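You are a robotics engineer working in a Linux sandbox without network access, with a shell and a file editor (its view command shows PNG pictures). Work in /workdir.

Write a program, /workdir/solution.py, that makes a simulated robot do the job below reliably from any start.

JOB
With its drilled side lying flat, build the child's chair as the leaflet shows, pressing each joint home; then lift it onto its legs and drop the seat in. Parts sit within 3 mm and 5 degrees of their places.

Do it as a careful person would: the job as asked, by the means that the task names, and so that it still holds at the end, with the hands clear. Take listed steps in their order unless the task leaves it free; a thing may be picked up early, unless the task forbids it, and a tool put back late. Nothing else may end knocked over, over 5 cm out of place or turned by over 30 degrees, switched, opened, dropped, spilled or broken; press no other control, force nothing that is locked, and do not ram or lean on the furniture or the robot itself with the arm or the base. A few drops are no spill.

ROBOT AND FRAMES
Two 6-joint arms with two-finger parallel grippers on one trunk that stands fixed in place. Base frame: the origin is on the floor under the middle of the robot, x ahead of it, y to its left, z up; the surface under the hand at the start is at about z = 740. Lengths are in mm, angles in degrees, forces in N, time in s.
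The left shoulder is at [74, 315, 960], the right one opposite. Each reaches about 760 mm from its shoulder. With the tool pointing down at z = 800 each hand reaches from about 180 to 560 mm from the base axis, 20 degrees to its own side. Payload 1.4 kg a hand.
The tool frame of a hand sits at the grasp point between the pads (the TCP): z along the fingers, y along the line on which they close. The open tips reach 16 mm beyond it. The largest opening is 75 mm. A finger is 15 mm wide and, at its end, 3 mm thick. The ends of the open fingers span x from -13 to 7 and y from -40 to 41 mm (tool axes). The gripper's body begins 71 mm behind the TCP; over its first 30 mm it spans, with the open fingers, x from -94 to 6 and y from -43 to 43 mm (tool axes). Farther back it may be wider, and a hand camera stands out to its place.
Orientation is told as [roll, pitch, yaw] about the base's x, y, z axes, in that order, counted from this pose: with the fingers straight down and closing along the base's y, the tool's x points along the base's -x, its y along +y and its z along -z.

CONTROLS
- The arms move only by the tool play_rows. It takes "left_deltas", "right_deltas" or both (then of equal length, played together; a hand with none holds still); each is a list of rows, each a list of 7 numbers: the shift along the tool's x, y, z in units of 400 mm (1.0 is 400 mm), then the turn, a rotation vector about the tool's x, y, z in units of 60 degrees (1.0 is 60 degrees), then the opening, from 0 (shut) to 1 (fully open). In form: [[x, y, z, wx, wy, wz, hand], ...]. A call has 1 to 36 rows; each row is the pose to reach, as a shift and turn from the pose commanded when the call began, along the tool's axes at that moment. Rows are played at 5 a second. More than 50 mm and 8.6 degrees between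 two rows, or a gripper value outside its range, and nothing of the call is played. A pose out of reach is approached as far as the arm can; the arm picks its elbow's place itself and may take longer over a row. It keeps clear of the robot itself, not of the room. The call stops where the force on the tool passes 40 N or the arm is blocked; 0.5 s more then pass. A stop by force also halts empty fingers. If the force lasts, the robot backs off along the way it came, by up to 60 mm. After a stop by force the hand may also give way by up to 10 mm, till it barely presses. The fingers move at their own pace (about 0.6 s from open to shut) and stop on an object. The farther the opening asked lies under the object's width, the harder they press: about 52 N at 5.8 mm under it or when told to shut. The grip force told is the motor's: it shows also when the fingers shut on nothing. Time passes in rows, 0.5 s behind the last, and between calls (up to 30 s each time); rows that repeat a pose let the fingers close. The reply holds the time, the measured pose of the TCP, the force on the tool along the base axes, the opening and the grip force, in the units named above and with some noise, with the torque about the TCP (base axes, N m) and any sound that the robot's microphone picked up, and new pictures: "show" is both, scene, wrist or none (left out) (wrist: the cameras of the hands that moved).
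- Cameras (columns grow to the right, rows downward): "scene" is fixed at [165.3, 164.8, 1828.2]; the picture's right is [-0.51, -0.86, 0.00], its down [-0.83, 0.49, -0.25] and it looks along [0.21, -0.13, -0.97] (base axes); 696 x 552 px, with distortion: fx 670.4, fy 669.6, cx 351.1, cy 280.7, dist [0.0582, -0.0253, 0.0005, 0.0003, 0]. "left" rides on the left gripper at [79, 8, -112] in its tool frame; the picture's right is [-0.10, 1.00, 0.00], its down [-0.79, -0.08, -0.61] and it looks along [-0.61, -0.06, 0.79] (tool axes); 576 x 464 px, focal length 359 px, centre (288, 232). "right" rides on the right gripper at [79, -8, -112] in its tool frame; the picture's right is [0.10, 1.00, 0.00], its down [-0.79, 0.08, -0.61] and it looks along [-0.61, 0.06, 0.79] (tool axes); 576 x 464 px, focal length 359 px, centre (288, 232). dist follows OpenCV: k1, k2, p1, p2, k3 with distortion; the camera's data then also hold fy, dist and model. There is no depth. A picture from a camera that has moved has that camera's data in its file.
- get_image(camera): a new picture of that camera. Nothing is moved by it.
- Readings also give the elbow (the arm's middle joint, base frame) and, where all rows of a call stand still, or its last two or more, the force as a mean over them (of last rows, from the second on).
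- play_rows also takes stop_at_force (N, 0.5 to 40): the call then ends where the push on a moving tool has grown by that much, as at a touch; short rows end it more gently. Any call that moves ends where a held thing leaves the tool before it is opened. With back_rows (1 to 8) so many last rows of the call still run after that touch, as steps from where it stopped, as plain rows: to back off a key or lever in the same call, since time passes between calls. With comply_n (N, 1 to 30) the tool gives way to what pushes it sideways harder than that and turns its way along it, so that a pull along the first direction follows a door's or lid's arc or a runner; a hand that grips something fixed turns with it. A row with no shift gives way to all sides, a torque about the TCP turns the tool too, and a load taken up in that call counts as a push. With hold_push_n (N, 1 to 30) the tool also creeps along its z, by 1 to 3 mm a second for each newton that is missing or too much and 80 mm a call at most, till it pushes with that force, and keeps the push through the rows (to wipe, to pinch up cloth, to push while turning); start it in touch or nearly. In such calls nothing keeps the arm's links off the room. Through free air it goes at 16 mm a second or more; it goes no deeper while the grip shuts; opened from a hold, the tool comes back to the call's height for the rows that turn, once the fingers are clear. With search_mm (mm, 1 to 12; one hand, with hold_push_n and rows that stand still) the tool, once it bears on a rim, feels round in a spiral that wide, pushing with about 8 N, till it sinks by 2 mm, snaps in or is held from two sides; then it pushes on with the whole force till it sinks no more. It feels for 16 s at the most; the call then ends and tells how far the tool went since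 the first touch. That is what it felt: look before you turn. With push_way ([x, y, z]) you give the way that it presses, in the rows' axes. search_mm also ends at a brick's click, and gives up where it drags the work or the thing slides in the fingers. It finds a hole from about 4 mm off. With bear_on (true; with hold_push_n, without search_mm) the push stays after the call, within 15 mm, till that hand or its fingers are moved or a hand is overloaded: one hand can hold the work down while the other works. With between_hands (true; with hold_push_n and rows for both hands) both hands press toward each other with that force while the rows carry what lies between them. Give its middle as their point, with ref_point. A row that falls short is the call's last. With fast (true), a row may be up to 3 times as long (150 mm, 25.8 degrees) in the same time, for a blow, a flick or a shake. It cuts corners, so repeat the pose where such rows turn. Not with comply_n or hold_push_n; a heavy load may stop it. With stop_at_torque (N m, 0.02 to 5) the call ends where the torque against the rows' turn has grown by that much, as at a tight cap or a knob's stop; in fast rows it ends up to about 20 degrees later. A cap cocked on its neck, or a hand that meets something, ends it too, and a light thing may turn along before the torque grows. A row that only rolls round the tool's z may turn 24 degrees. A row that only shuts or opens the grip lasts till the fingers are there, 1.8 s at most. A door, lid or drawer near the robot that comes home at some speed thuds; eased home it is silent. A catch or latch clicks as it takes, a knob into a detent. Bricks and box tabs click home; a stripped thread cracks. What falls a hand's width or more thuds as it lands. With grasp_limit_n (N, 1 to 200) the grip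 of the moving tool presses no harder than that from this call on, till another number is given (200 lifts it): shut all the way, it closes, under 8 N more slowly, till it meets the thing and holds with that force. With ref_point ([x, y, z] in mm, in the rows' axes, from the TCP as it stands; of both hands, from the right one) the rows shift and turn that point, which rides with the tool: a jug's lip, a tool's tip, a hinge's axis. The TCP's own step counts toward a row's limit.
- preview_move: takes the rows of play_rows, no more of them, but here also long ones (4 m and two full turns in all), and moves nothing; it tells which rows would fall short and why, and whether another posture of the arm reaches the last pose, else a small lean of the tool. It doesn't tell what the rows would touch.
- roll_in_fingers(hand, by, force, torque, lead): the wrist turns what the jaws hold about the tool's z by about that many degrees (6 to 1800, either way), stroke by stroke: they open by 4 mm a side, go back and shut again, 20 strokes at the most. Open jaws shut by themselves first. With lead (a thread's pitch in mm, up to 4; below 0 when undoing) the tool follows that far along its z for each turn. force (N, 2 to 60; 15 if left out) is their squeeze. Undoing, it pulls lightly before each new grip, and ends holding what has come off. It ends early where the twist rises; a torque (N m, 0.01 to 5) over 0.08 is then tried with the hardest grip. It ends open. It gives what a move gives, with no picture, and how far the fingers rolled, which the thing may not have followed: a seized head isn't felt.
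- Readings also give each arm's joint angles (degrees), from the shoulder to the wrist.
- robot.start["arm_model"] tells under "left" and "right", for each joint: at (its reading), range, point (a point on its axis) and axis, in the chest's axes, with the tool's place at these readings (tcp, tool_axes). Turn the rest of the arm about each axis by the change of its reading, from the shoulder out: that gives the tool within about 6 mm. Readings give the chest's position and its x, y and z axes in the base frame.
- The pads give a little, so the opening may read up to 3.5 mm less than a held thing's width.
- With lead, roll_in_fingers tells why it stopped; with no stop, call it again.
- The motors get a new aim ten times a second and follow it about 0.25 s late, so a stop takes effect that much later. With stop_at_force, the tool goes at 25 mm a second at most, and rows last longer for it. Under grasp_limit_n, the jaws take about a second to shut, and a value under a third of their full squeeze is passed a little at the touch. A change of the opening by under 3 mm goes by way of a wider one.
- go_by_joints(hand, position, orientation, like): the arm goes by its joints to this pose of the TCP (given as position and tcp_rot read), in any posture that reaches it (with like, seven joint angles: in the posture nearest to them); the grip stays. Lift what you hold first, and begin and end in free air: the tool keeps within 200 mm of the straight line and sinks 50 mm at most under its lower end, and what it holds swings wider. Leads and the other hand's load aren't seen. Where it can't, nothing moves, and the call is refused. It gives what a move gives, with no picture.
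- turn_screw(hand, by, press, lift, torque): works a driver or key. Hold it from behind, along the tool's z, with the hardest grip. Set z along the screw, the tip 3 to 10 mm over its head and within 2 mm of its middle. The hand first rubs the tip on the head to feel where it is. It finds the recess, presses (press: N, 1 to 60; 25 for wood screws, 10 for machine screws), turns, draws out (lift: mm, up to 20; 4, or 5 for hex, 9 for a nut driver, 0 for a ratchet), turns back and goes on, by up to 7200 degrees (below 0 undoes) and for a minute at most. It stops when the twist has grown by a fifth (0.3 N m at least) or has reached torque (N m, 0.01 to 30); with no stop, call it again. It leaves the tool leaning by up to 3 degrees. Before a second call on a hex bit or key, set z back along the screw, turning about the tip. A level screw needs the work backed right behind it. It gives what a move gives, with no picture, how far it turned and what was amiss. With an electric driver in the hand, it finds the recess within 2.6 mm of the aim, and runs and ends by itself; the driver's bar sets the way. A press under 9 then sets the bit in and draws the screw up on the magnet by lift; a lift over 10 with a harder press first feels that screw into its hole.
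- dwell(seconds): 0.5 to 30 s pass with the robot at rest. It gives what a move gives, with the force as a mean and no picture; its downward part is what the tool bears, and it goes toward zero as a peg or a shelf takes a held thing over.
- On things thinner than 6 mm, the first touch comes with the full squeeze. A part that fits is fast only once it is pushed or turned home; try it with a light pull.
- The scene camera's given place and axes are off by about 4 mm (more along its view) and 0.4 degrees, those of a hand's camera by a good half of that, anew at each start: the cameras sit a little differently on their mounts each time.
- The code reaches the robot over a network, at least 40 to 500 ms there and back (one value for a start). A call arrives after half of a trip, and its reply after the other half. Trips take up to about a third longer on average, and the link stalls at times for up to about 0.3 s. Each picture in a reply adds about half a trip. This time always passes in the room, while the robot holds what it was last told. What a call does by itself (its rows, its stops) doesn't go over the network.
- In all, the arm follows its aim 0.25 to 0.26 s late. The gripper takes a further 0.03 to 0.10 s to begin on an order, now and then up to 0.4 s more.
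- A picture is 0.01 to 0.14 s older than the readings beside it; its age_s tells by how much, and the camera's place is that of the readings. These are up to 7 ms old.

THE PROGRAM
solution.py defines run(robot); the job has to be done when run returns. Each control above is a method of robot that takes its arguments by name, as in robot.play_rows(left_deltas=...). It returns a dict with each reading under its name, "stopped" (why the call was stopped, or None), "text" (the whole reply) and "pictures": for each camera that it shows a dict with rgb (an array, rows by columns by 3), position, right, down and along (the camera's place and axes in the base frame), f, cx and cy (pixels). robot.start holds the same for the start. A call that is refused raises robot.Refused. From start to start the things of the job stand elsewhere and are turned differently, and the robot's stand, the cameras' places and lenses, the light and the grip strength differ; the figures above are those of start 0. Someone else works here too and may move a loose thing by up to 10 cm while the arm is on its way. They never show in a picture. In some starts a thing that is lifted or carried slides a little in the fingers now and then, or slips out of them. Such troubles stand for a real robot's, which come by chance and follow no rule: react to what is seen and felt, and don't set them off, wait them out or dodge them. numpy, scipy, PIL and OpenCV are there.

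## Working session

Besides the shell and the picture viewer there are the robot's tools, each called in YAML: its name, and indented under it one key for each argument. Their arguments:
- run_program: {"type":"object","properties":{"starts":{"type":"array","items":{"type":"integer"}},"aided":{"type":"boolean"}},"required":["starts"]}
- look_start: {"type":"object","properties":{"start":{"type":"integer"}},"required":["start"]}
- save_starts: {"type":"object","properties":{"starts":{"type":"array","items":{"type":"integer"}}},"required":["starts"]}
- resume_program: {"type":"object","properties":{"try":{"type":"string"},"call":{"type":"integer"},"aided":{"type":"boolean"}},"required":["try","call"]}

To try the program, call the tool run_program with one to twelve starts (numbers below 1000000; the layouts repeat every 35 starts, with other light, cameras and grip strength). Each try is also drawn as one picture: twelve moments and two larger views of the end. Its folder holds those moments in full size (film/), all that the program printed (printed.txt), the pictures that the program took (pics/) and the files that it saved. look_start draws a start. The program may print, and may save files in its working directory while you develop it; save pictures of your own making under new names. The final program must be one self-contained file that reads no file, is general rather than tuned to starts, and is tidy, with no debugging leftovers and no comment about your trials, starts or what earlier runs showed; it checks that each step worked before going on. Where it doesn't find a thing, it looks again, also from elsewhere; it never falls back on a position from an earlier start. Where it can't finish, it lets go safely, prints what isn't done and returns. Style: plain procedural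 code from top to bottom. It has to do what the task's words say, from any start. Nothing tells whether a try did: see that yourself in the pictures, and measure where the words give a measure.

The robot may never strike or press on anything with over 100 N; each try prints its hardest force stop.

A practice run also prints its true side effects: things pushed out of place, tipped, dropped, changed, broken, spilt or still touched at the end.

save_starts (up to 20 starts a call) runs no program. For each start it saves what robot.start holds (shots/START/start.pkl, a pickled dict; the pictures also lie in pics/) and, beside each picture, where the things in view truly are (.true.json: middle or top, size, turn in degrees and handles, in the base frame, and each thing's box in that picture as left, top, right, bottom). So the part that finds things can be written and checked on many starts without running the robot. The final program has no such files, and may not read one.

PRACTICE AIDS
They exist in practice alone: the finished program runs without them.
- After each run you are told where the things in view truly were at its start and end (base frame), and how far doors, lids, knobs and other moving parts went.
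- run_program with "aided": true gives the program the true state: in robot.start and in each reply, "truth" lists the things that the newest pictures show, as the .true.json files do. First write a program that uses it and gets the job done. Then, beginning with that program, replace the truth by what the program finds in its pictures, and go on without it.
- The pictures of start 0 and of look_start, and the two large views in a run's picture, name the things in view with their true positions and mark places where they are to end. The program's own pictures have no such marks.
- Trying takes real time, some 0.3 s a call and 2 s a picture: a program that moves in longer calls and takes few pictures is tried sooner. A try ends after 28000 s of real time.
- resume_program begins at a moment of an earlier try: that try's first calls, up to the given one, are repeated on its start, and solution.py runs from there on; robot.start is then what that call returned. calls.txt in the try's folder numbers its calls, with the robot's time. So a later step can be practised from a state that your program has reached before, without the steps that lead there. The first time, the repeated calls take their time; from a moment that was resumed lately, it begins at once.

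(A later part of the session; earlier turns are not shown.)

```bash
cd /workdir; cat src/g_handle.py
```

```text
# ---------------------------------------------------------------- choosing a grasp

WOOD = 5.4e-6
SPARE, LEAST_SPARE = 17, 9
NO_PLAN = {"cost": np.inf}
SLIDE = spread((2.5, 0.3, 2.5), (0.5, 1.5, 0.5))


def cheapest_first(options):
    return sorted((option for option in options if option[0] < np.inf), key=lambda option: option[0])


def strain(hand, T, centre=None, weight=0):
    """A cost that grows as a pose, with a weight at a centre in the tool's frame, nears the end of the arm's reach."""
    q = inverse(hand, inv(THINGS[hand + " base"]["T"]) @ T) - BELIEF["mean"][ARMS[hand]["at"]][:6]
    free = leeway(q)
    if weight > 2 and free > 0:
        if overload(hand, q, centre, weight) > 1 or wrench(hand, q, centre, weight) > 200:
            return np.inf
        free = min(free, leeway(q - sag(hand, q, centre, weight)) + 2 * DEG)
    return np.inf if free < 3 * DEG else max(0, 1 - free / (25 * DEG)) ** 2


def crowding(hand, T, around, opening):
    """A cost that grows as the arm comes near the obstacles."""
    room = clearance(hand, joints_for(hand, T), around, 22, opening=opening)
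    return np.inf if room < 8 else 2 * (1 - room / 22) ** 2


def exits(T):
    """Directions in which open fingers may leave a grasp: back along the tool, or more upward."""
    ways = np.array([up * UP - (1 - up) * T[:3, 2] for up in (0, 0.3, 0.6, 1)])
    return ways / np.linalg.norm(ways, axis=1)[:, None]


def way_out(hand, T, around, opening):
    options = []
    for k, way in enumerate(exits(T)):
        poses = [shift(*way * s) @ T for s in np.linspace(0, 50, 5)[1:]]
        costs = [min(strain(hand, P) + 4 * crowding(hand, P, around, opening), 20) for P in poses]
        options.append((0.1 * k + np.mean(costs), way))
    return cheapest_first(options)[0][1]


def clear_of_arm(hand, name, T, tool):
    links = arm_shapes(hand, inverse(hand, tool), 0)[1:4]
    return gap_between(placed(links), placed([(T @ S, solids) for S, solids in cargo(name)]), 20) >= 20


def choose(hands, name, grasps, stations, rise):
    """The best way to hold a thing at each of several stations and to raise it there. A grasp is a cost,
    a tool pose in the thing's frame and a width; a station lists costs and poses that would do for the thing."""
    options, load, (centre, weight) = [], placed(cargo(name)), heft(name)
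    for hand, (cost, G, width) in itertools.product(hands, grasps):
        ranked, cost = [], cost + 0.5 * JOB["setbacks"] * RANDOM.random()
        for station in stations:
            reached = []
            for c, T in cheapest_first((c + strain(hand, T @ G), T) for c, T in station):
                away = (shift(*way * 50) @ T @ G for way in exits(T @ G))
                tools = [T @ G, shift(0, 0, rise) @ T @ G, next((P for P in away if strain(hand, P) < 1), None)]
                c += strain(hand, tools[1], apply(inv(G), centre), weight)
                reached.append((np.inf if tools[2] is None else c, T, tools))
            ranked.append(cheapest_first(reached))
            if not ranked[-1]:
                break
        else:
            if gap_between(placed([(G, LINKS[6])]), load, 8) >= 8 and gap_between(placed(fingers(G, width + SPARE)), load, 5) >= 5:
                options += [(cost + risk + sum(poses[0][0] for poses in ranked), ranked,
                             {"name": name, "hand": hand, "G": G, "width": width, "spare": spare, "poses": []})
                            for risk, spare in ((0, SPARE), (1.5, LEAST_SPARE))]
    best, around = NO_PLAN, {hand: obstacles(hand, name, parked=True) for hand in hands}
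    for bound, ranked, plan in cheapest_first(options):
        for poses in ranked:
            bound -= poses[0][0]
            least, chosen = best["cost"] - bound, None
            for cost, T, tools in poses:
                for P, share in zip(tools, (1, 0.5, 0.5)):
                    if cost < least:
                        cost += share * crowding(plan["hand"], P, around[plan["hand"]], plan["width"] + plan["spare"])
                if cost < least and clear_of_arm(plan["hand"], name, T, tools[0]):
                    least, chosen = cost, T
            if chosen is None:
                break
            bound += least
            plan["poses"].append(chosen)
        else:
            best = dict(plan, cost=bound)
    return best


def has_way(plan):
    """Whether the arm has a free way from a plan's second station to the first with the thing, and on to its rest without."""
    name, hand, G = plan["name"], plan["hand"], plan["G"]
    (centre, weight), end = heft(name), plan["poses"][0]
    start, goal = (joints_for(hand, shift(0, 0, 38) @ T @ G) for T in plan["poses"][:2])
    note('way?', 'plan', hand, float(plan['cost']), G[:3, 2], G[:3, 3], start / DEG, goal / DEG)  #DEV
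    if not find_way(hand, start, goal, obstacles(hand, name, parked=True), [(inv(G) @ S, solids) for S, solids in cargo(name)],
                    (apply(inv(G), centre), weight), plan["width"]):
        return False
    around = obstacles(hand, name, parked=True, more=[(end @ S, solids) for S, solids in cargo(name)])
    opening = plan["width"] + plan["spare"]
    start = joints_for(hand, shift(*way_out(hand, end @ G, around, opening) * 50) @ end @ G)
    return bool(find_way(hand, np.clip(start, LOW, HIGH), REST[hand], around, [], NO_BURDEN, opening))


def heft(carrier):
    """The centre of mass and the weight of the wood that rides on a hand or a part."""
    pieces = [(apply(T, s["middle"]), np.ptp(s["corners"], axis=0).prod() * WOOD) for T, solids in cargo(carrier) for s in solids]
    centres, weights = zip(*pieces)
    return np.average(centres, axis=0, weights=weights), sum(weights)


def on_table(points, margin):
    ring = np.array([S[:2, 0] * margin for S in turns(8)])
    cells = np.clip((points[:, None, :2] + ring - GRID[0, 0]) / 2, 0, np.array(GRID.shape[:2]) - 1).astype(int)
    return JOB["table"][tuple(cells.T)].all()


def free_spots(name, spots, gap):
    """Those of the poses at which a thing rests safely on the table, this far from all else and with nothing over it."""
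    around, load, centre = obstacles("right", name, parked=True), cargo(name), heft(name)[0]
    for T in spots:
        if on_table(apply(T, [centre]), 50) and all(
                gap_between(placed([(shift(0, 0, z) @ T @ S, s) for S, s in load]), around, gap) >= gap for z in (0, 45)):
            yield T


# ---------------------------------------------------------------- handling


def support_of(name):
    """The thing on the table that carries this one."""
    while THINGS[name]["parent"] in THINGS:
        name = THINGS[name]["parent"]
    return name


def missed(name):
    THINGS[support_of(name)]["suspect"] = True
    return Mishap(f"{name} is not where it was")


def grasp(robot, plan):
    """Takes hold of a thing as planned. Gives the hand."""
    if plan is NO_PLAN:
        raise Mishap("no arm gets at the part")
    name, hand, G, width = (plan[key] for key in ("name", "hand", "G", "width"))
    note('plan', name, hand, float(plan["cost"]), plan["spare"], G[:3, 2], G[:3, 3], *[(joints_for(hand, T @ G) / DEG).round() for T in plan["poses"]])  #DEV
    arm = ARMS[hand]
    park(robot, PARTNER[hand])
    arm.update(opening=min(width + plan["spare"], 75), spare=plan["spare"])
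    way = way_out(hand, where(name) @ G, obstacles(hand, parked=True), arm["opening"])
    reply = travel(robot, hand, joints_for(hand, shift(*way * 50) @ where(name) @ G), "wrist")
    loosen(support_of(name), lying(3, 1))
    if not sees(view_in(reply, hand), name):
        raise missed(name)
    if not sees(view_in(ease(robot, hand, shift(*way * min(3 * width, 38)) @ where(name) @ G, "wrist", 0.8), hand), name):
        raise missed(name)
    note('doubt', doubt(name, hand, apply(where(name), G[:3, 3])))  #DEV
    if doubt(name, hand, apply(where(name), G[:3, 3])).max() > 2:
        track(picture(robot, "scene"))
        note('doubt2', doubt(name, hand, apply(where(name), G[:3, 3])))  #DEV
        if doubt(name, hand, apply(where(name), G[:3, 3])).max() > 2 and not JOB["setbacks"]:
            THINGS[support_of(name)]["suspect"] = True
            raise Mishap(f"too little of {name} is in sight")
    for _ in range(3):
        ease(robot, hand, where(name) @ G, learn=0.4)
        if not 1.2 + width / 20 < apart(where(hand), where(name) @ G)[0] < 7:
            break
    if apart(where(hand), where(name) @ G)[0] > 5:
        raise missed(name)
    set_jaws(robot, hand, 0)
    note('grasped', name, arm['gap'], truth(name))  #DEV
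    if not width - 4.5 < arm["gap"] < width + 3:
        if is_dowel(name) and arm["gap"] < 3 and JOB["setbacks"]:
            attach(name, None)
        raise missed(name)
    arm.update({"holds": name, "width": arm["gap"], "empty bias": arm["bias"], "source": (THINGS[name]["parent"], THINGS[name]["T"])})
    attach(name, hand)
    loosen(name, spread((0.4, 1.2, 0.4), 1.5), where(hand))
    return hand


def check_hold(hand, view):
    """Feels whether the hand still holds its thing, and sees how that sits in the fingers.
    Whether a dowel has slid shows only from the side."""
    name = ARMS[hand]["holds"]
    feel_hold(hand)
    shares = track(view)
    if shares.get(name, 1) < 0.6 and (not is_dowel(name) or view["camera"] == PARTNER[hand]):
        cov = BELIEF["cov"].copy()
        loosen(name, spread((6, 0.5, 6), (2, 7, 2)), where(hand))
        if best_match(view, [name])[2].get(name, 0) > shares[name] + 0.2:
            note('SLID', name)  #DEV
            return track(view)
        note('NOT SLID', name)  #DEV
        BELIEF["cov"] = cov
    return shares


def lift(robot, hand, height):
    """Raises what a hand holds, drawing it out first if something overhangs it."""
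    name = ARMS[hand]["holds"]
    ARMS[hand]["burden"] = heft(hand)
    if name.startswith("rail"):
        draws = [shift(-s, 0, 2) for s in range(0, 80, 8)]
        clear = next(free_spots(name, [D @ where(name) for D in draws], 5), where(name))
        if apart(clear, where(name))[0] > 5:
            ease(robot, hand, clear @ inv(THINGS[name]["T"]))
    check_hold(hand, view_in(glide(robot, hand, shift(0, 0, height) @ where(hand), "wrist", 8), hand))
    note('lifted', truth(name), where(hand)[:3, 3], ARMS[hand]['force'], ARMS[hand]['burden'])  #DEV


def release(robot, hand, onto, spare=None, way=None):
    """Lets go of a thing that now rests on another, or on the table, and draws back."""
    arm = ARMS[hand]
    name, heavy = arm["holds"], arm["burden"][1] > 1.5
    attach(name, onto)
    arm.update(holds=None, burden=NO_BURDEN, bias=arm["empty bias"])
    if heavy:
        ease(robot, hand, where(hand))
    set_jaws(robot, hand, arm["width"] + (spare or arm["spare"] + 1))
    loosen(name, spread(1, 1))
    return draw_back(robot, hand, way)


def draw_back(robot, hand, way=None):
    if way is None:
        way = way_out(hand, where(hand), obstacles(hand, parked=True), ARMS[hand]["opening"])
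    return glide(robot, hand, shift(*way * 50) @ where(hand), "wrist", 9)


def holding_at(hand, base, S):
    """The tool's pose at which what it holds has the pose S in the frame of base."""
    return where(base) @ S @ inv(THINGS[ARMS[hand]["holds"]]["T"])


def offsets(name, base, S, points):
    """How far points of a thing are from where the pose S in the frame of base has them."""
    return apply(inv(where(base)) @ where(name), points) - apply(S, points)


def watch(robot, hand, points, swerve=0.0):
    """A view of points of what a hand holds, from the other hand if that can have one."""
    points = apply(where(ARMS[hand]["holds"]), points)
    return look_at(robot, PARTNER[hand], points, 190 + np.ptp(points, axis=0).max() / 2, swerve, 35 * DEG) or picture(robot, "scene")


def bring_near(robot, hand, base, S, watched=None):
    """Carries what a hand holds to the pose S in the frame of base. Gives the camera that watches these points of it.
    A dowel is watched only if it looks amiss."""
    name, watcher = ARMS[hand]["holds"], None
    reply = travel(robot, hand, joints_for(hand, holding_at(hand, base, S)), "wrist")
    loosen(name, SLIDE * (0.3 if is_dowel(name) else 1), where(hand))
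    loosen(support_of(base), lying(3, 1))
    shares = check_hold(hand, view_in(reply, hand))
    if is_dowel(name) and shares.get(name, 1) < 0.45:
        note('AMISS', shares[name])  #DEV
        loosen(name, SLIDE, where(hand))
        watched = [(0, 0, -20)]
    if watched is not None:
        view = watch(robot, hand, watched)
        watcher = view["camera"]
        shares.update(check_hold(hand, view))
    if shares.get(base, 1) < 0.4:
        raise missed(base)
    return watcher


def line_up(robot, hand, base, S, tips, watcher, axes=(0, 1)):
    """Moves what a hand holds till its points tips are seen where the pose S has them, along these axes of base.
    Tells whether they are near enough."""
    name = ARMS[hand]["holds"]
    for k in range(5):
        if leeway(joints_for(hand, holding_at(hand, base, S))) < -3 * DEG:
            raise Mishap(f"the {hand} arm cannot bring {name} to its place")
        check_hold(hand, view_in(ease(robot, hand, holding_at(hand, base, S), "wrist", 0.7), hand))
        if watcher:
            check_hold(hand, picture(robot, watcher))
        note('look', offsets(name, base, S, tips).ravel(), doubt(name, base, apply(where(name), tips[0])), truth(name), truth(base))  #DEV
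        off = np.linalg.norm(offsets(name, base, S, tips)[:, axes], axis=1).max()
        if off < 0.9 + 0.15 * k:
            break
    return off < 3.5


def mate(robot, hand, base, S, tips, depth, watched=None):
    """Lowers what a hand holds to the pose S in the frame of base. Its points tips engage this far above that."""
    def sink(height):
        ease(robot, hand, holding_at(hand, base, shift(0, 0, height) @ S), pace=5)
        note('entered', offsets(name, base, S, tips).ravel(), truth(name))  #DEV
        return offsets(name, base, S, tips)[:, 2].mean()

    def astray():
        """Whether it has gone down beside its place."""
        if watcher and np.linalg.norm(offsets(name, base, S, tips)[:, :2].mean(0)) > 3.5:
            loosen(support_of(base), lying(3, 1))
            check_hold(hand, picture(robot, watcher))
            note('ASTRAY?', offsets(name, base, S, tips).ravel())  #DEV
        return np.linalg.norm(offsets(name, base, S, tips)[:, :2].mean(0)) > 8

    name = ARMS[hand]["holds"]
    watcher = bring_near(robot, hand, base, shift(0, 0, depth + 22) @ S, watched)
    for attempt in range(4):
        if attempt:
            note('AGAIN', name)  #DEV
            glide(robot, hand, holding_at(hand, base, shift(0, 0, depth + 10) @ S))
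            loosen(name, SLIDE, where(hand))
            loosen(support_of(base), lying(3, 1))
            view = watch(robot, hand, tips if watched is None else watched, (0, 0.6, -0.6)[attempt - 1])
            watcher = view["camera"]
            check_hold(hand, view)
        if not line_up(robot, hand, base, shift(0, 0, depth + 5) @ S, tips, watcher):
            continue
        left = sink(depth - 10)
        if left > depth - 3:
            note('STIR')  #DEV
            touching = holding_at(hand, base, shift(0, 0, min(left, depth + 3) - 1.5) @ S)
            stir(robot, hand, touching, apply(where(name), tips).mean(0), 4.5)
            left = sink(depth - 10)
        for height in (-2, -5):
            if 2 < left < depth - 1.5:
                left = sink(max(height, left - 18))
        if left < depth - 9 and not astray():
            return
    raise Mishap(f"{name} does not go home")


def snap_home(robot, hand, point, forces):
    """Presses harder and harder till a joint is heard to snap."""
    for force in forces:
        if not HEARD["snap"]:
            press(robot, hand, point, force)
    return HEARD["snap"]


def set_down(robot, hand, T):
    """Lays what a hand holds on the table at the pose T."""
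    name = ARMS[hand]["holds"]
    reply = travel(robot, hand, joints_for(hand, holding_at(hand, None, shift(0, 0, 38) @ T)), "wrist")
    loosen(name, spread((2.5, 0.3, 2.5), 2), where(hand))
    check_hold(hand, view_in(reply, hand))
    note('hover', untwist(inv(T) @ where(name)) / spread(1, 1), truth(name))  #DEV
    ease(robot, hand, holding_at(hand, None, shift(0, 0, 20) @ T), learn=0.7)
    ease(robot, hand, holding_at(hand, None, T))
    note('down', untwist(inv(T) @ where(name)) / spread(1, 1), truth(name))  #DEV
    if np.dot(apart(where(name), T), (1, 150)) > 35:
        raise Mishap(f"{name} does not come down on the table")
    reply = release(robot, hand, None)
    put(name, T, lying(4, 2))
    if not sees(view_in(reply, hand), name):
        raise missed(name)


def carry(robot, plan):
    """Takes a thing from its plan's second station to the first, on the table."""
    hand = grasp(robot, plan)
    lift(robot, hand, 40)
    set_down(robot, hand, plan["poses"][0])


def lay_handier(robot, name, spots, plan_laying, plan_from, gain=0.8):
    """Lays a thing at the one of these spots from which it is best taken further, if that is enough of a gain."""
    layings = (plan_laying(name, spot) for spot in spots)
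    layings = list(itertools.islice((plan for plan in layings if plan is not NO_PLAN), 70))
    least = min((plan["cost"] for plan in layings), default=0)
    then = plan_from([(0.5 * (plan["cost"] - least), plan["poses"][0]) for plan in layings])
    if then["cost"] < plan_from([(0, where(name))])["cost"] - gain:
        laying = min(layings, key=lambda plan: apart(plan["poses"][0], then["poses"][1])[0])
        if name.startswith("rail") or has_way(laying):
            carry(robot, laying)
```

```bash
cd /workdir; sed -n 1,300p src/h_build.py
```

```text
# ---------------------------------------------------------------- the drilled side


def frame_grasps():
    """Grasps from above, across the pale rail or a leg of a side frame, about where it balances."""
    spots = [(abs(y + 23) / 30, (-28, y, 1), np.pi / 2, 36) for y in (-38, -23, -8)] + [(0.5, (-64, y, 1), 0, 28) for y in (-96, 96)]
    return [(cost + abs(lean) / 150, tool_pose(point, yaw + flip, lean * DEG) @ shift(0, 0, -10), width)
            for cost, point, yaw, width in spots for flip in (0, np.pi) for lean in range(-50, 51, 10)]


def awkwardness(T):
    """Nothing if the arms reach all joints of a side frame at this pose."""
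    far = np.linalg.norm((apply(T, (*HOLES[5], 0)) - shoulder("right"))[:2])
    near = max(380, JOB["edge"] + 140)
    return max(0, far - 555) / 30 + max(0, near - T[0, 3]) / 12 + max(0, T[0, 3] - 430) / 20 + max(0, abs(heading(T)) / DEG - 8) / 6


def lay_out_side(robot):
    """Brings the drilled side, feet first, to where the arms reach all its holes."""
    while awkwardness(where("lower")) > 0.5:
        now = where("lower")
        spots = [pose(rot(2, yaw * DEG), (x, now[1, 3] + y, TABLE + 9))
                 for x in range(380, 441, 12) for y in range(-48, 49, 8) for yaw in (0, 3, -3, 7, -7, 12, -12, 18, -18, 25, -25)]
        spots = list(free_spots("lower", [T for T in spots if awkwardness(T) < awkwardness(now) - 0.4], 9))
        station = [(awkwardness(T) + abs(heading(T)) + cost, T)
                   for cost, some in ((0, free_spots("lower", spots, 20)), (0.4, spots)) for T in some]
        plan = choose(SIDE, "lower", frame_grasps(), [station, [(0, now)]], 40)
        if plan is NO_PLAN:
            return
        carry(robot, plan)


# ---------------------------------------------------------------- dowels


def rail_place(k):
    return shift(*HOLES[k], 119)


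def socket(k, top):
    """The part that has a hole, a dowel's pose in it, and its depth."""
    return (f"rail {k}", shift(0, 0, 104), 26) if top else ("lower", shift(*HOLES[k], 15), 14)


def dowel_in(hole):
    base, S, _ = hole
    return next((name for name in bodies() if is_dowel(name) and THINGS[name]["parent"] == base
                 and apart(THINGS[name]["T"], S)[0] < 20), None)


def dowel_grasps(source):
    """Grasps near the top of a dowel, and the poses that it may be taken to have. Of a lying one, x points down."""
    if source[2, 2] > 0.7:
        return ([(abs(lean - 25) / 60, tool_pose((0, 0, 18), 0, lean * DEG) @ shift(0, 0, -8), 8) for lean in range(-5, 66, 10)],
                [source @ S for S in turns(24)])
    tools = [tool_pose((0, 0, 0), 0, lean * DEG) for lean in range(45, 96, 10)]
    level = pose(rot(2, np.arctan2(source[1, 2], source[0, 2])) @ rot(1, np.pi / 2), source[:3, 3])
    return [(0, shift(*(2.5, 0, 12) - apply(G, (7, 0, 16))) @ G, 8) for G in tools], [level, level @ pose(rot(0, np.pi))]


def plan_dowel(name, source, hole):
    grasps, sources = dowel_grasps(source)
    plans = []
    for hand in SIDE:
        stations = [[(0.3 * abs(wrapped(heading(T) - bearing(hand, T[:3, 3]))) * T[2, 2], T) for T in poses]
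                    for poses in (sources, [where(hole[0]) @ hole[1] @ S for S in turns(24)])]
        plans.append(choose([hand], name, grasps, stations, 48))
    return min(plans, key=lambda plan: plan["cost"])


def stands(robot, name, view):
    """Whether a dowel shows where it was put; if it does not in this view, it is looked at from elsewhere."""
    shares = [track(view).get(name, -1)]
    for hand, swerve, dip in ((view["camera"], 0.5, 45), (PARTNER[view["camera"]], 0, 30), (view["camera"], -0.6, 30)):
        if max(shares) < 0.45:
            park(robot, PARTNER[hand])
            other = look_at(robot, hand, apply(where(name), (0, 0, 14)), 170, swerve, dip * DEG)
            shares.append(track(other).get(name, -1) if other else -1)
    note('placed', shares, truth(name), truth('lower'))  #DEV
    return not 0 <= max(shares) < 0.45


def move_dowel(robot, name, hole):
    base, _, depth = hole
    plan = plan_dowel(name, where(name), hole)
    if plan is NO_PLAN:
        raise Mishap(f"no arm can take {name} to its hole")
    relabel(name, inv(where(name)) @ plan["poses"][0])
    S = inv(where(base)) @ plan["poses"][1]
    hand = grasp(robot, plan)
    lift(robot, hand, 45)
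    mate(robot, hand, base, S, [(0, 0, -20)], depth)
    press(robot, hand, where(name)[:3, 3], 8)
    reply = release(robot, hand, base)
    put(name, S, spread(0.3, 0.5), base)
    loosen("lower", lying(2.5, 0.8))
    if not stands(robot, name, view_in(reply, hand)):
        attach(name, None)
        raise missed(name)


def fit_dowel(robot, k, top):
    """Puts a dowel in a hole; one that no arm can take there goes by way of another hole."""
    hole = socket(k, top)
    if dowel_in(hole):
        return
    spare = [name for name in bodies() if is_dowel(name) and THINGS[name]["parent"] in ("tray", None)]
    if not spare:
        raise Mishap("a dowel is missing")
    name = min(spare, key=lambda name: (THINGS[name]["parent"] == "tray", where(name)[0, 3] + where(name)[1, 3] / 10))
    direct = plan_dowel(name, where(name), hole)["cost"]
    if direct > 1.8:
        stops = [socket(j, top) for j in range(6) if j != k and not dowel_in(socket(j, top))]
        relays = cheapest_first((max(plan_dowel(name, where(name), stop)["cost"],
                                     plan_dowel(name, where(stop[0]) @ stop[1], hole)["cost"]), stop) for stop in stops)
        if relays and relays[0][0] < direct - 0.6:
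            move_dowel(robot, name, relays[0][1])
    move_dowel(robot, name, hole)


# ---------------------------------------------------------------- rails


def rail_grasps(name, heights, leans):
    """Grasps across a lying rail. The leans are those of the tool once the rail stands."""
    half = THINGS[name]["solids"][0]["corners"].max(0)
    flat = int(abs(where(name)[2, 1]) > 0.7)
    return [(abs(z) / 400, turns(4)[flat] @ tool_pose((min(0, half[flat] - 20), 0, z), 0, lean * DEG, roll), 2 * half[1 - flat])
            for z in heights for lean in leans for roll in (0, np.pi)]


def either_way(T, cost=0.0):
    return [(cost, T @ S) for S in turns(2)]


def plan_squaring(k, T):
    grasps = [(abs(lean) / 100 + 0.1 * (n % 2), tool_pose((0, 0, 102), n * np.pi / 2, lean * DEG), (18, RAIL_WIDTHS[k])[n % 2])
              for n in range(4) for lean in range(-60, 71, 10)]
    ends = [(0.2 * apart(end, T)[1], end) for _, end in either_way(where("lower") @ rail_place(k))]
    return choose(SIDE, f"rail {k}", grasps, [[(0, T)], ends], 0)


def plan_standing(k, sources):
    grasps = rail_grasps(f"rail {k}", (-60, -30, 0, 30, 60, 90), range(35, 116, 10))
    stands = [where("lower") @ rail_place(k) @ S for S in turns(24)[:12]]
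    stands = either_way(stands[0]) + cheapest_first(option for T in stands[1:] for option in either_way(T, 0.7 + plan_squaring(k, T)["cost"]))
    return choose(SIDE, f"rail {k}", grasps, [stands, [option for cost, T in sources for option in either_way(T, cost)]], 50)


def plan_rail_laying(name, spot):
    grasps = [(cost, S @ G, width) for cost, G, width in rail_grasps(name, (-90, -50, 0, 50, 90), range(60, 121, 15)) for S in turns(2)
              if (where(name) @ S)[2, :3] @ G[:3, 2] < 0]
    return choose(SIDE, name, grasps, [[(0, spot)], [(0, where(name))]], 40)


def slip_on_dowel(robot, hand, S):
    mate(robot, hand, "lower", shift(0, 0, 7) @ S, [(0, 0, -110)], 19, [(0, 0, z) for z in (-130, -114)])


def leave_rail(robot, hand, k):
    """Lets go of a rail on its dowel. Till it has snapped home it may lean and turn."""
    name, reply = f"rail {k}", release(robot, hand, "lower")
    put(name, rail_place(k) @ pose(rot(2, heading(THINGS[name]["T"]))), spread((0.5, 0.5, 0.4), (0.15, 0.15, 3)), "lower")
    THINGS[name]["fast"] = HEARD["snap"]
    if not HEARD["snap"]:
        loosen(name, spread(0.7, 3.5), where(name) @ shift(0, 0, -110))
    loosen("lower", lying(2.5, 0.8))
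    seen = sees(view_in(reply, hand), name)
    note('left', HEARD, untwist(inv(rail_place(k)) @ THINGS[name]["T"]) / spread(1, 1), truth(name), truth('lower'))  #DEV
    if not seen:
        raise missed(name)


def askew(name):
    return abs(wrapped(heading(inv(where("lower")) @ where(name)), np.pi))


def shift_rail(robot, k, gap, gain):
    name = f"rail {k}"
    now = where(name)
    spots = (pose(rot(2, yaw) @ now[:3, :3], (x, y, now[2, 3]))
             for x, y, yaw in RANDOM.uniform((250, -600, -np.pi), (650, 400, np.pi), (6000, 3)))
    lay_handier(robot, name, free_spots(name, spots, gap), plan_rail_laying, lambda sources: plan_standing(k, sources), gain)


def stand_rail(robot, k):
    """Stands a rail on its dowel. If it is in line it is pressed home, else let go of before it can snap."""
    name = f"rail {k}"
    plan = plan_standing(k, [(0, where(name))])
    if plan["cost"] > 3.3:
        shift_rail(robot, k, 18, 0.8)
        plan = plan_standing(k, [(0, where(name))])
    if plan is NO_PLAN:
        beside = cheapest_first((apart(where(f"rail {j}"), where(name))[0], j) for j in range(6)
                                if j != k and not rides_on(f"rail {j}", "lower"))
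        if beside and JOB["setbacks"]:
            shift_rail(robot, beside[0][1], 35, -np.inf)
        raise Mishap(f"no arm can take {name} to its dowel")
    relabel(name, inv(where(name)) @ plan["poses"][1])
    S = inv(where("lower")) @ plan["poses"][0]
    hand = grasp(robot, plan)
    lift(robot, hand, 50)
    HEARD["snap"] = False
    slip_on_dowel(robot, hand, S)
    if askew(name) < 2 * DEG:
        ease(robot, hand, holding_at(hand, "lower", S), pace=5)
        snap_home(robot, hand, where(name)[:3, 3], (8, 13))
    leave_rail(robot, hand, k)


def square_rail(robot, k):
    """Takes a standing rail by its top, turns it in line with the leg and presses it home.
    One that has given trouble is first lifted off and put on its dowel anew."""
    name = f"rail {k}"
    plan, back = plan_squaring(k, where(name)), inv(where("lower"))
    loosen(name, spread(0, (1.5, 1.5, 1)) * (2 if JOB["setbacks"] else 1), where(name) @ shift(0, 0, -110))
    HEARD["snap"] = False
    hand = grasp(robot, plan)
    S = back @ plan["poses"][1]
    ARMS[hand]["burden"] = heft(hand)
    glide(robot, hand, shift(0, 0, 5) @ where(hand))
    if THINGS[name]["presses"]:
        loosen(name, spread(0.5, 2.5), where(hand))
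        glide(robot, hand, shift(0, 0, 35) @ where(hand))
        slip_on_dowel(robot, hand, S)
    for _ in range(3):
        if not HEARD["snap"]:
            reply = ease(robot, hand, holding_at(hand, "lower", shift(0, 0, 6) @ S), "wrist", pace=10)
            loosen("lower", lying(1.5, 0.5))
            check_hold(hand, view_in(reply, hand))
            note('twisted', untwist(inv(where("lower") @ S) @ where(name)) / spread(1, 1), truth(name), truth('lower'))  #DEV
            if askew(name) < 1.5 * DEG:
                ease(robot, hand, holding_at(hand, "lower", S), pace=5)
                snap_home(robot, hand, where(name)[:3, 3], (12, 20))
                break
    THINGS[name]["presses"] += 1
    leave_rail(robot, hand, k)


def in_place(name, S):
    distance, angle = apart(where(name), where("lower") @ S)
    return distance < 1.8 and angle < 2.5 * DEG


def fit_rail(robot, k):
    """A rail counts as home if it was heard to snap, or if it stands true after being pressed twice."""
    def home():
        return rail["fast"] or rail["presses"] > 1 and any(in_place(f"rail {k}", S) for _, S in either_way(rail_place(k)))

    rail = THINGS[f"rail {k}"]
    if rail["parent"] != "lower":
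        rail.update(fast=False, presses=0)
        stand_rail(robot, k)
    if not home():
        square_rail(robot, k)
    if not home():
        raise Mishap(f"rail {k} does not snap home")


# ---------------------------------------------------------------- the second side

UPPER_PLACE = shift(0, 0, 238)


def plan_upper(sources):
    return choose(SIDE, "upper", frame_grasps(), [[(0, where("lower") @ UPPER_PLACE)], sources], 36)


def plan_frame_laying(name, spot):
    return choose(SIDE, name, frame_grasps(), [[(0, spot)], [(0, where(name))]], 40)


def fit_upper(robot):
    now = where("upper")
    if THINGS["upper"]["parent"] == "lower":
        return
    if plan_upper([(0, now)])["cost"] > 3:
        spots = (shift(x, y, 0) @ now @ pose(rot(2, yaw)) for x, y, yaw in RANDOM.normal(size=(4000, 3)) * (80, 80, 0.5))
        lay_handier(robot, "upper", free_spots("upper", spots, 15), plan_frame_laying, plan_upper)
    hand = grasp(robot, plan_upper([(0, where("upper"))]))
    lift(robot, hand, 50)
    checkpoint('upper held')  #DEV
    HEARD["snap"] = False
    mate(robot, hand, "lower", shift(0, 0, 1) @ UPPER_PLACE, np.c_[HOLES, np.full(6, -9)][[2, 3, 5]], 13, np.c_[HOLES, np.full(6, -25)])
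    checkpoint('upper on')  #DEV
    snap_home(robot, hand, where(hand)[:3, 3], (12, 20))
    reply = release(robot, hand, "lower")
    put("upper", UPPER_PLACE, spread((0.5, 0.5, 3), (1, 1, 0.2)), "lower")
    loosen("lower", lying(2.5, 0.8))
    track(view_in(reply, hand))
    note('upper', HEARD, untwist(inv(UPPER_PLACE) @ THINGS["upper"]["T"]) / spread(1, 1), truth("upper"), truth('lower'))  #DEV


def press_joint(robot, k):
    """Presses the second side down on a rail with shut fingertips."""
    def tips(yaw, lean, height):
        return tool_pose(apply(where("upper"), (*HOLES[k], 9 + height)), yaw, lean) @ shift(-7, 0, -16)

    options = []
    for hand in SIDE:
```

```bash
cd /workdir; sed -n 300,560p src/h_build.py; cat src/i_run.py
```

```text
    for hand in SIDE:
        around, ahead = obstacles(hand, parked=True), bearing(hand, tips(0, 0, 0)[:3, 3])
        for swerve, lean in itertools.product(np.arange(-30, 31, 15) * DEG, np.arange(5, 66, 10) * DEG):
            T = tips(ahead + swerve, lean, 30)
            options.append((abs(swerve) + abs(lean - 0.25) + strain(hand, T) + crowding(hand, T, around, 0), hand, ahead + swerve, lean))
    if not cheapest_first(options):
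        raise Mishap(f"no arm reaches joint {k}")
    _, hand, yaw, lean = cheapest_first(options)[0]
    note('plan', 'joint', hand, float(_), lean / DEG)  #DEV
    park(robot, PARTNER[hand])
    ARMS[hand]["opening"] = 0
    reply = travel(robot, hand, joints_for(hand, tips(yaw, lean, 30)), "wrist")
    loosen("lower", lying(2, 0.6))
    track(view_in(reply, hand))
    ease(robot, hand, tips(yaw, lean, 0))
    press(robot, hand, apply(where("upper"), (*HOLES[k], 9)), min(24, 12 / np.sin(lean)))
    glide(robot, hand, tips(yaw, lean, 35))
    note('joint', k, HEARD, truth("upper"))  #DEV


def press_joints(robot):
    for k in (0, 2, 3, 1, 4, 5):
        press_joint(robot, k)
    loosen("upper", spread((0, 0, 0.5), (0.15, 0.15, 0)))
    track(look_from_above(robot, apply(where("upper"), (*HOLES[1], 0)), 280))
    note('pressed', untwist(inv(UPPER_PLACE) @ THINGS["upper"]["T"]) / spread(1, 1))  #DEV
    if not in_place("upper", UPPER_PLACE):
        loosen("upper", spread((0, 0, 3), (1, 1, 0)))
        raise Mishap("the second side does not sit home")
    HEARD["pop"] = False


# ---------------------------------------------------------------- standing the chair up, and its seat

SEAT_PLACE = pose(np.array([[0, 0, 1], [-1, 0, 0], [0, -1, 0]]), (-1, 2, 119))
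SEAT_CORNERS = np.array([(112, 108, -4), (112, -108, -4), (-78, 0, -4)])
SKEW = 5 * DEG
FEET = np.array(list(itertools.product([-200], (-110, 110), (-9, 247))))


def seat_grasps():
    """Grasps of the seat's front edge that point about at its middle."""
    return [(abs(y) / 300 + abs(swerve), tool_pose((-103, y, -4.5), np.arctan2(-y, 103) + swerve, np.pi / 2, roll), 9)
            for y in (-70, -35, 0, 35, 70) for swerve in (-0.2, 0, 0.2) for roll in (-np.pi / 2, np.pi / 2)]


def seat_tilts():
    """A wrist that cannot lie level takes the seat at a slant; the seat then tips to suit the fingers."""
    return [(dip / 30, where("seat") @ pose(rot(1, dip * DEG), (-103, 0, -4.5)) @ shift(103, 0, 4.5)) for dip in range(0, 25, 6)]


def plan_seat():
    return choose(SIDE, "seat", seat_grasps(), [seat_tilts()] + [[(0, where("lower") @ seat_at(24, out))] for out in (0, 30)], 20)


def seat_effort(holds, around, T):
    """The cost of bringing the seat to the chair at the pose T, in the best of these holds."""
    far, near = (T @ seat_at(20, out) for out in (70, 0))
    options = cheapest_first((cost + sum(strain(hand, S @ G, inv(G)[:3, 3], 3) for S in (far, near)), hand, G) for cost, hand, G in holds)
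    return min((cost + crowding(hand, far @ G, around[hand], 26) for cost, hand, G in options[:2]), default=np.inf)


def chair_grasps():
    """Grasps of a side frame's own seat rail, from outside or from the seat's side, in line with the centre of mass.
    A rail between the frames is no handle: the chair's weight can turn it on its dowels."""
    grasps = [(abs(lean) / 100, S @ tool_pose((0, 0, 0), yaw, lean * DEG), 36) for yaw in (-np.pi / 2, np.pi / 2)
              for S in (shift(-28, -34, 238), pose(rot(0, np.pi), (-28, -34, 0))) for lean in range(-40, 41, 8)]
    return grasps + [(0.5, pose(rot(1, np.pi / 2), (-26, -26, z)) @ tool_pose((0, 0, 0), -np.pi / 2, lean * DEG), 15)
                     for z in (0.5, 238.5) for lean in (32, 36)]


def plan_chair_move(ends, sources):
    """The best plan for the chair in which the arm also has a free way."""
    grasps = chair_grasps()
    for _ in range(6):
        plan = choose(SIDE, "lower", grasps, [ends, sources], 38)
        if plan is NO_PLAN or has_way(plan):
            return plan
        grasps = [option for option in grasps if option[1] is not plan["G"]]
    return NO_PLAN


def plan_chair_laying(name, spot):
    across_leg = [(0.5 + abs(lean) / 100, tool_pose((3 + max(lean, 0) / 8, -96, 240), 0, lean * DEG), 28) for lean in (-15, 0, 15, 30)]
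    return choose(SIDE, name, chair_grasps() + across_leg, [[(0, spot)], [(0, where(name))]], 38)


def stand_up(robot):
    """Lifts the chair onto its legs, then turns it till a hand can bring the seat."""
    plans = (choose([hand], "seat", [option], [seat_tilts()], 60) for hand in SIDE for option in seat_grasps())
    holds = cheapest_first((plan["cost"], plan["hand"], plan["G"]) for plan in plans if plan is not NO_PLAN)[:12]
    spots = (pose(rot(2, yaw) @ rot(1, -np.pi / 2), (x, y, TABLE + 200)) @ shift(0, 0, -119)
             for x, y, yaw in RANDOM.uniform((300, -500, -np.pi), (680, 420, np.pi), (14000, 3)))
    spots = list(free_spots("lower", (T for T in spots if on_table(apply(T, FEET), 30)), 26))
    around = {hand: obstacles(hand, "lower", parked=True) for hand in SIDE}
    good = cheapest_first((seat_effort(holds, around, T), T) for T in spots)[:30]
    if not good:
        raise Mishap("there is no place for the chair to which an arm can bring the seat")

    def rating(T):
        return min(seat_effort(holds, around, T), good[0][0] + 3 + min(np.dot(apart(T, spot), (0.002, 0.8)) for _, spot in good))

    station = [(rating(T), T) for T in spots]
    if where("lower")[2, 0] < 0.9:
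        spots = (pose(rot(2, yaw), (x, y, TABLE + 9)) for x, y, yaw in RANDOM.uniform((250, -400, -np.pi), (600, 400, np.pi), (6000, 3)))
        lay_handier(robot, "lower", free_spots("lower", spots, 20), plan_chair_laying, lambda sources: plan_chair_move(station, sources))
        carry(robot, plan_chair_move(station, [(0, where("lower"))]))
        checkpoint('chair stands')  #DEV
    for _ in range(4):
        now, will_do = where("lower"), plan_seat() is not NO_PLAN
        note('chair', apply(now, (0, 0, 119))[:2], np.arctan2(*now[1::-1, 1]) / DEG // 1, rating(now), will_do)  #DEV
        limit = rating(now) - (1 if will_do else 0.2 - 0.4 * JOB["setbacks"])
        plan = plan_chair_move([(cost, T) for cost, T in station if cost < limit and np.dot(apart(T, now), (1, 200)) > 50], [(0, now)])
        if plan is NO_PLAN:
            break
        carry(robot, plan)
        checkpoint('chair set down')  #DEV
    if plan_seat() is NO_PLAN:
        raise Mishap("the chair stands where no arm can bring the seat")


def seat_at(up, out, lead=1, side=0, skew=0):
    """The seat's pose in the chair, raised and drawn forward. Of the two corners that pass between the back legs,
    lead names one; side shifts the seat that way, and a skew holds the other corner back."""
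    x, y, _ = SEAT_CORNERS[0]
    return shift(up, out, 0) @ SEAT_PLACE @ pose(rot(2, -lead * skew), (x, lead * (y + side), 0)) @ shift(-x, -lead * y, 0)


def seat_height():
    """How far the seat's highest cleat is above its place. One that rests on a rail is 14 mm above."""
    return offsets("seat", "lower", SEAT_PLACE, np.vstack([s["corners"] for s in SEAT[2:]]))[:, 0].max()


def take_seat(robot):
    """Lifts the seat from its stand, or draws it off the chair. Gives the hand."""
    plan = plan_seat()
    if plan is NO_PLAN:
        raise Mishap("no arm can take the seat to the chair")
    tilt, on_chair = inv(where("seat")) @ plan["poses"][0], rides_on("seat", "lower")
    hand = grasp(robot, dict(plan, G=tilt @ plan["G"]))
    put("seat", inv(plan["G"]), np.zeros(6), hand)
    loosen("seat", spread((2.5, 0.5, 2.5), 2), where(hand))
    lift(robot, hand, 16 if on_chair else 50 + 200 * tilt[0, 2])
    if on_chair:
        ARMS[hand]["source"] = None, where("seat stand")
        draw_seat_out(robot, hand)
    return hand


def draw_seat_out(robot, hand):
    for out in (8 + offsets("seat", "lower", SEAT_PLACE, SEAT_CORNERS)[:, 1].max(), 48):
        ease(robot, hand, holding_at(hand, "lower", seat_at(26, out)))


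def thread_seat(robot, hand, watcher, lead):
    """Takes the seat's back between the back legs, one corner after the other. Tells whether both got in."""
    if not line_up(robot, hand, "lower", seat_at(26, 36, lead, -5, SKEW), SEAT_CORNERS[:2], watcher, [2]):
        return False
    checkpoint('seat lined up')  #DEV
    for side, skew in ((-5, SKEW), (2, SKEW), (2, 0)):
        reply = ease(robot, hand, holding_at(hand, "lower", seat_at(25, 17, lead, side, skew)), "none" if skew else "wrist", pace=4)
    loosen("lower", lying(5, 2))
    loosen("seat", spread((1, 0.3, 1), (0.5, 1.5, 0.5)), where(hand))
    seen = check_hold(hand, picture(robot, watcher)).get("lower", 1) > 0.5
    check_hold(hand, view_in(reply, hand))
    note('threaded', seen, offsets("seat", "lower", SEAT_PLACE, SEAT_CORNERS).ravel(), truth("seat"), truth("lower"))  #DEV
    return seen and offsets("seat", "lower", SEAT_PLACE, SEAT_CORNERS[:2])[:, 1].max() < 24.5


def sink_seat(robot, hand, watcher):
    """Lowers the seat till the cleats under it are between the rails. Tells whether they are."""
    line_up(robot, hand, "lower", seat_at(21, 4), SEAT_CORNERS, watcher, [2])
    for radius in (0, 3, 6):
        if radius:
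            stir(robot, hand, holding_at(hand, "lower", seat_at(8, 3)), where(hand)[:3, 3], radius)
        check_hold(hand, view_in(ease(robot, hand, holding_at(hand, "lower", seat_at(3, 3)), "wrist", pace=4), hand))
        note('seat down', seat_height(), offsets("seat", "lower", SEAT_PLACE, SEAT_CORNERS).ravel(), truth("seat"))  #DEV
        if seat_height() < 11.5:
            return True
    return False


def let_seat_drop(robot, hand):
    """Rests the seat's back on its rail and lets go of the front from so high that the lower finger clears the front rail."""
    S = seat_at(0, 3) @ pose(rot(1, 3 * DEG), (96, 0, -9)) @ shift(-96, 0, 9)
    ARMS[hand].update(burden=(np.zeros(3), 1.5), bias=ARMS[hand]["empty bias"])
    for _ in range(2):
        ease(robot, hand, holding_at(hand, "lower", S), learn=0.6, pace=4)
    note('seat tipped', offsets("seat", "lower", SEAT_PLACE, SEAT_CORNERS).ravel(), truth("seat"))  #DEV
    return release(robot, hand, "lower", 6, where("lower")[:3, :2] @ (0.1, 1))


def lower_seat(robot):
    """Slides the seat's notches round the back legs and lowers it onto the rails."""
    hand = take_seat(robot)
    lead = min((1, -1), key=lambda lead: strain(hand, holding_at(hand, "lower", seat_at(25, 30, lead, 0, SKEW))))
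    watcher = bring_near(robot, hand, "lower", seat_at(45, 65), SEAT_CORNERS + 10 * UP)
    for swerve in (0.6, -0.6, None):
        if thread_seat(robot, hand, watcher, lead) and sink_seat(robot, hand, watcher):
            break
        draw_seat_out(robot, hand)
        if swerve is None:
            raise Mishap("the seat does not go in")
        loosen("lower", lying(5, 2))
        view = watch(robot, hand, SEAT_CORNERS + 10 * UP, swerve)
        watcher, lead = view["camera"], -lead
        if check_hold(hand, view).get("lower", 1) < 0.5:
            raise missed("lower")
    checkpoint('seat down')  #DEV
    reply = let_seat_drop(robot, hand)
    put("seat", seat_at(0, 4), spread((4, 4, 3), 1), "lower")
    loosen("lower", lying(3, 1))
    track(picture(robot, watcher))
    track(view_in(reply, hand))
    note('seat left', untwist(inv(SEAT_PLACE) @ THINGS["seat"]["T"]) / spread(1, 1), truth("seat"), truth("lower"))  #DEV


def push_seat_home(robot):
    """The fingers draw the seat forward as they leave; their tips push it back against the legs."""
    def tips(out):
        reach = max(G[0, :3] @ (x, 0, 16) for x in (-4, 7))
        return where("lower") @ SEAT_PLACE @ shift(-9 - reach - out, 0, 1) @ G

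    plan = choose(SIDE, "seat", seat_grasps(), [[(0, where("lower") @ seat_at(0, 48))]], 0)
    if plan is NO_PLAN:
        raise Mishap("no arm can push the seat home")
    hand, G = plan["hand"], plan["G"]
    ARMS[hand]["opening"] = 4
    track(view_in(travel(robot, hand, joints_for(hand, tips(28)), "wrist"), hand))
    ease(robot, hand, tips(-6), pace=4)
    reply = glide(robot, hand, tips(30), "wrist")
    put("seat", seat_at(THINGS["seat"]["T"][0, 3] - SEAT_PLACE[0, 3], 1), spread(3, 1), "lower")
    loosen("lower", lying(3, 1))
    track(view_in(reply, hand))


def drop_seat_in(robot):
    if not rides_on("seat", "lower") or seat_height() > 6 or JOB["setbacks"] > 2:
        lower_seat(robot)
    for swerve in (0, 0.6, -0.6):
        if seat_height() < 6:
            push_seat_home(robot)
        loosen("seat", spread(5, 1.5))
        share = track(look_from_above(robot, where("seat")[:3, 3], 280, swerve)).get("seat", 0)
        track(picture(robot, "scene"))
        note('seat pushed', share, untwist(inv(SEAT_PLACE) @ THINGS["seat"]["T"]) / spread(1, 1), truth("seat"), truth("lower"))  #DEV
        if share > 0.7 and in_place("seat", SEAT_PLACE):
            return
    raise Mishap("the seat does not lie in its place")


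# ---------------------------------------------------------------- the whole job

TRIES = 6


def reachable(hand, poses):
    """The first of these poses to which a hand can take what it holds."""
    around = obstacles(hand, parked=True)
    for T in poses:
        tools = [holding_at(hand, None, shift(0, 0, z) @ T) for z in (0, 45)]
        if all(strain(hand, P) < 1 and crowding(hand, P, around, ARMS[hand]["gap"] + SPARE) < np.inf for P in tools):
            return T
    raise Mishap(f"the {hand} hand finds no place for what it holds")


def put_back(robot, hand):
    """Returns what a hand holds to where it came from, or lays it near there."""
    name, (base, S) = ARMS[hand]["holds"], ARMS[hand]["source"]
    if apart(where(name), where(base) @ S)[0] < 15:
        release(robot, hand, base)
        return
    glide(robot, hand, shift(0, 0, 35) @ where(hand), pace=8)
    park(robot, PARTNER[hand])
    if base is None:
        spots = (shift(x, y, 0) @ pose(rot(2, yaw) @ S[:3, :3], S[:3, 3])
                 for x, y, yaw in RANDOM.normal(size=(600, 3)) * np.linspace((10, 10, 0.1), (200, 200, 2), 600))
        set_down(robot, hand, S if name == "seat" else reachable(hand, itertools.chain([S], free_spots(name, spots, 15))))
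        return
    if is_dowel(name):
        S = inv(where(base)) @ reachable(hand, (where(base) @ S @ turn for turn in turns(24)))
    mate(robot, hand, base, S, [(0, 0, -20)], 26 if base.startswith("rail") else 16)
    release(robot, hand, base)


def empty_hand(robot, hand):
    """Puts back what a hand still holds, or notes that it is gone, and gets the fingers clear."""
    arm = ARMS[hand]
    if has_lost(hand):
        attach(arm["holds"], None)
        THINGS[arm["holds"]]["lost"] = True
        arm.update(holds=None, burden=NO_BURDEN)
    if arm["holds"]:
        put_back(robot, hand)
    arm["bias"] = np.zeros(6)
    if clearance(hand, arm["q"], obstacles(hand), 18) < 18:
        if arm["opening"] == 0:
            set_jaws(robot, hand, arm["gap"] + 12)
        draw_back(robot, hand)


def persist(robot, step, *arguments):
    """Does a step; where it goes amiss, takes stock and tries again. Tells whether it got done."""
    note('STEP', step.__name__, arguments)  #DEV
    for JOB["setbacks"] in range(TRIES):
        try:
            if JOB["setbacks"]:
                for hand in SIDE:
                    empty_hand(robot, hand)
            if JOB["setbacks"] or any(thing["suspect"] for thing in THINGS.values()):
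                note('REVIEW', [n for n in THINGS if THINGS[n]["suspect"]])  #DEV
                review(robot)
            step(robot, *arguments)
            checkpoint(step.__name__)  #DEV
            return True
        except (Mishap, robot.Refused) as trouble:
            print(f"Setback: {trouble}.")
            note('SETBACK', step.__name__, arguments, trouble); checkpoint('setback')  #DEV
    return False


def stand_back(robot):
    """Puts down what the hands still hold and takes them out of the way."""
    for move, hand in itertools.product((empty_hand, empty_hand, park), SIDE):
        try:
            move(robot, hand)
        except (Mishap, robot.Refused) as trouble:
            print(f"While standing back: {trouble}.")


def run(robot):
    stages = [("lay out the drilled side", lay_out_side, [()]),
              ("put six dowels in it", fit_dowel, [(k, False) for k in (5, 4, 1, 3, 0, 2)]),
              ("press on the seat rails", fit_rail, [(0,), (1,)]),
              ("press on the stretchers", fit_rail, [(2,), (3,)]),
              ("press on the back rails", fit_rail, [(5,), (4,)]),
              ("put six dowels in the rails", fit_dowel, [(k, True) for k in (5, 4, 1, 3, 0, 2)]),
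              ("put on the second side", fit_upper, [()]),
              ("press its joints home", press_joints, [()]),
              ("lift the chair onto its legs", stand_up, [()]),
              ("drop the seat in", drop_seat_in, [()])]
    try:
        survey(robot)
    except (Mishap, robot.Refused) as trouble:
        print(f"Not done: the whole job ({trouble}).")
        return
    try:
        while stages and all(persist(robot, stages[0][1], *arguments) for arguments in stages[0][2]):
            stages.pop(0)
    finally:
        stand_back(robot)
    undone = [words for words, _, _ in stages] + ["press home a joint that was heard to come apart"] * HEARD["pop"]
    print("Not done: " + "; ".join(undone) + "." if undone else "The chair stands, with its seat in.")
```

```bash
cd /workdir; ls runs | tail -30; ls runs/026_*50* | head -20; ls runs/026_*50*/pics | head; cat runs/026_*50*/pics/$(ls runs/026_*50*/pics | grep json | grep right | head -1); df -h . | tail -1
```

```text
024_start37
024_start41
024_start43
024_start46
024_start48
024_start50
024_start52
024_start55
025_start36
025_start37
025_start38
025_start39
025_start40
025_start41
025_start44
025_start45
025_start46
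025_start47
025_start50
025_start55
026_start36
026_start37
026_start38
026_start39
026_start40
026_start41
026_start44
026_start46
026_start50
026_start55
calls.txt
film
film.png
log.pkl
notes.txt
pics
printed.txt
solution.py
state0020.pkl
state0049.pkl
state0063.pkl
state0078.pkl
state0092.pkl
state0106.pkl
state0120.pkl
state0148.pkl
state0176.pkl
state0206.pkl
state0238.pkl
state0278.pkl
000_left.json
000_left.png
000_right.json
000_right.png
000_scene.json
000_scene.png
001_left.json
001_left.png
001_right.json
001_right.png
{"position": [237.2, -114.9, 1069.7], "right": [-0.1017, 0.9948, -0.0016], "down": [0.7839, 0.0811, 0.6157], "along": [0.6126, 0.0613, -0.788], "f": 359.1, "cx": 288.0, "cy": 232.0, "age_s": 0.118}/dev/vda        252G  7.1G   75G   9% /
```

```bash
cd /workdir; cat > /tmp/findplate.py <<'F'
import json,glob,numpy as np
out=[]
for f in glob.glob('runs/02[456]_*/pics/*.json'):
    if 'true' in f or 'scene' in f: continue
    d=json.load(open(f))
    if 'position' not in d: continue
    p=np.array(d['position']); R=np.array([d['right'],d['down'],d['along']])
    if p[2]>930 or p[0]<230: continue
    n=0
    for y in range(-440,441,40):
        ok=True
        for z in (760,860):
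            c=R@(np.array([160,y,z])-p)
            if c[2]<30: ok=False;break
            u,v=c[:2]/c[2]*d['f']+(d['cx'],d['cy'])
            if not(0<u<576 and 0<v<300): ok=False
        n+=ok
    if n: out.append((n,-p[2],f,p))
out.sort(key=lambda o:o[:2],reverse=True)
for o in out[:20]: print(o)
F
python3 /tmp/findplate.py
```

```text
(14, np.float64(-848.3), 'runs/024_start37/pics/176_left.json', array([282.3, 325.7, 848.3]))
(14, np.float64(-848.4), 'runs/024_start37/pics/174_left.json', array([282.4, 325.8, 848.4]))
(14, np.float64(-911.4), 'runs/024_start41/pics/228_left.json', array([279.3, 379.7, 911.4]))
(14, np.float64(-911.5), 'runs/024_start41/pics/223_left.json', array([279.4, 379.8, 911.5]))
(14, np.float64(-911.5), 'runs/024_start41/pics/225_left.json', array([279.3, 379.8, 911.5]))
(14, np.float64(-923.1), 'runs/024_start50/pics/147_left.json', array([339.8, 406.3, 923.1]))
(14, np.float64(-923.2), 'runs/024_start50/pics/145_left.json', array([339.8, 406.4, 923.2]))
(13, np.float64(-848.5), 'runs/024_start37/pics/171_left.json', array([282.5, 325.9, 848.5]))
(10, np.float64(-811.5), 'runs/026_start46/pics/179_left.json', array([440.8,  80.1, 811.5]))
(9, np.float64(-825.9), 'runs/026_start46/pics/172_left.json', array([419.5,  37.5, 825.9]))
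(9, np.float64(-826.1), 'runs/026_start46/pics/169_left.json', array([418.8,  37.2, 826.1]))
(8, np.float64(-828.0), 'runs/026_start46/pics/174_left.json', array([417.9,  37.1, 828. ]))
(8, np.float64(-833.2), 'runs/024_start37/pics/147_left.json', array([319.6, 284. , 833.2]))
(8, np.float64(-837.5), 'runs/026_start37/pics/156_left.json', array([318.9, 290.6, 837.5]))
(7, np.float64(-854.5), 'runs/026_start46/pics/208_left.json', array([268.5, 266.9, 854.5]))
(7, np.float64(-854.8), 'runs/026_start46/pics/205_left.json', array([269.4, 267.1, 854.8]))
(6, np.float64(-869.1), 'runs/026_start46/pics/213_left.json', array([266.5, 290.5, 869.1]))
(5, np.float64(-846.9), 'runs/024_start37/pics/142_left.json', array([333.6, 238.3, 846.9]))
(5, np.float64(-853.1), 'runs/026_start37/pics/151_left.json', array([334.3, 247.7, 853.1]))
(5, np.float64(-865.8), 'runs/024_start37/pics/139_left.json', array([335.5, 236.1, 865.8]))
```

```bash
cd /workdir; cat > /tmp/drawplate.py <<'F'
import json,glob,numpy as np,cv2
fs=['runs/024_start37/pics/176_left','runs/026_start46/pics/179_left','runs/026_start46/pics/172_left','runs/024_start37/pics/147_left']
ims=[]
for f in fs:
    d=json.load(open(f+'.json')); im=cv2.imread(f+'.png')
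    im=(255*(im/255.)**0.6).astype(np.uint8)
    p=np.array(d['position']); R=np.array([d['right'],d['down'],d['along']])
    for z,col in ((740,(0,255,0)),(780,(0,255,255)),(825,(0,0,255)),(872,(255,0,0))):
        for y in range(-440,441,20):
            c=R@(np.array([160,y,z])-p)
            if c[2]<30: continue
            u,v=c[:2]/c[2]*d['f']+(d['cx'],d['cy'])
            cv2.circle(im,(int(u),int(v)),2,col,-1)
    ims.append(im)
cv2.imwrite('v/m.png',np.vstack([np.hstack(ims[:2]),np.hstack(ims[2:])]))
F
python3 /tmp/drawplate.py
```

```text
(no output)
```

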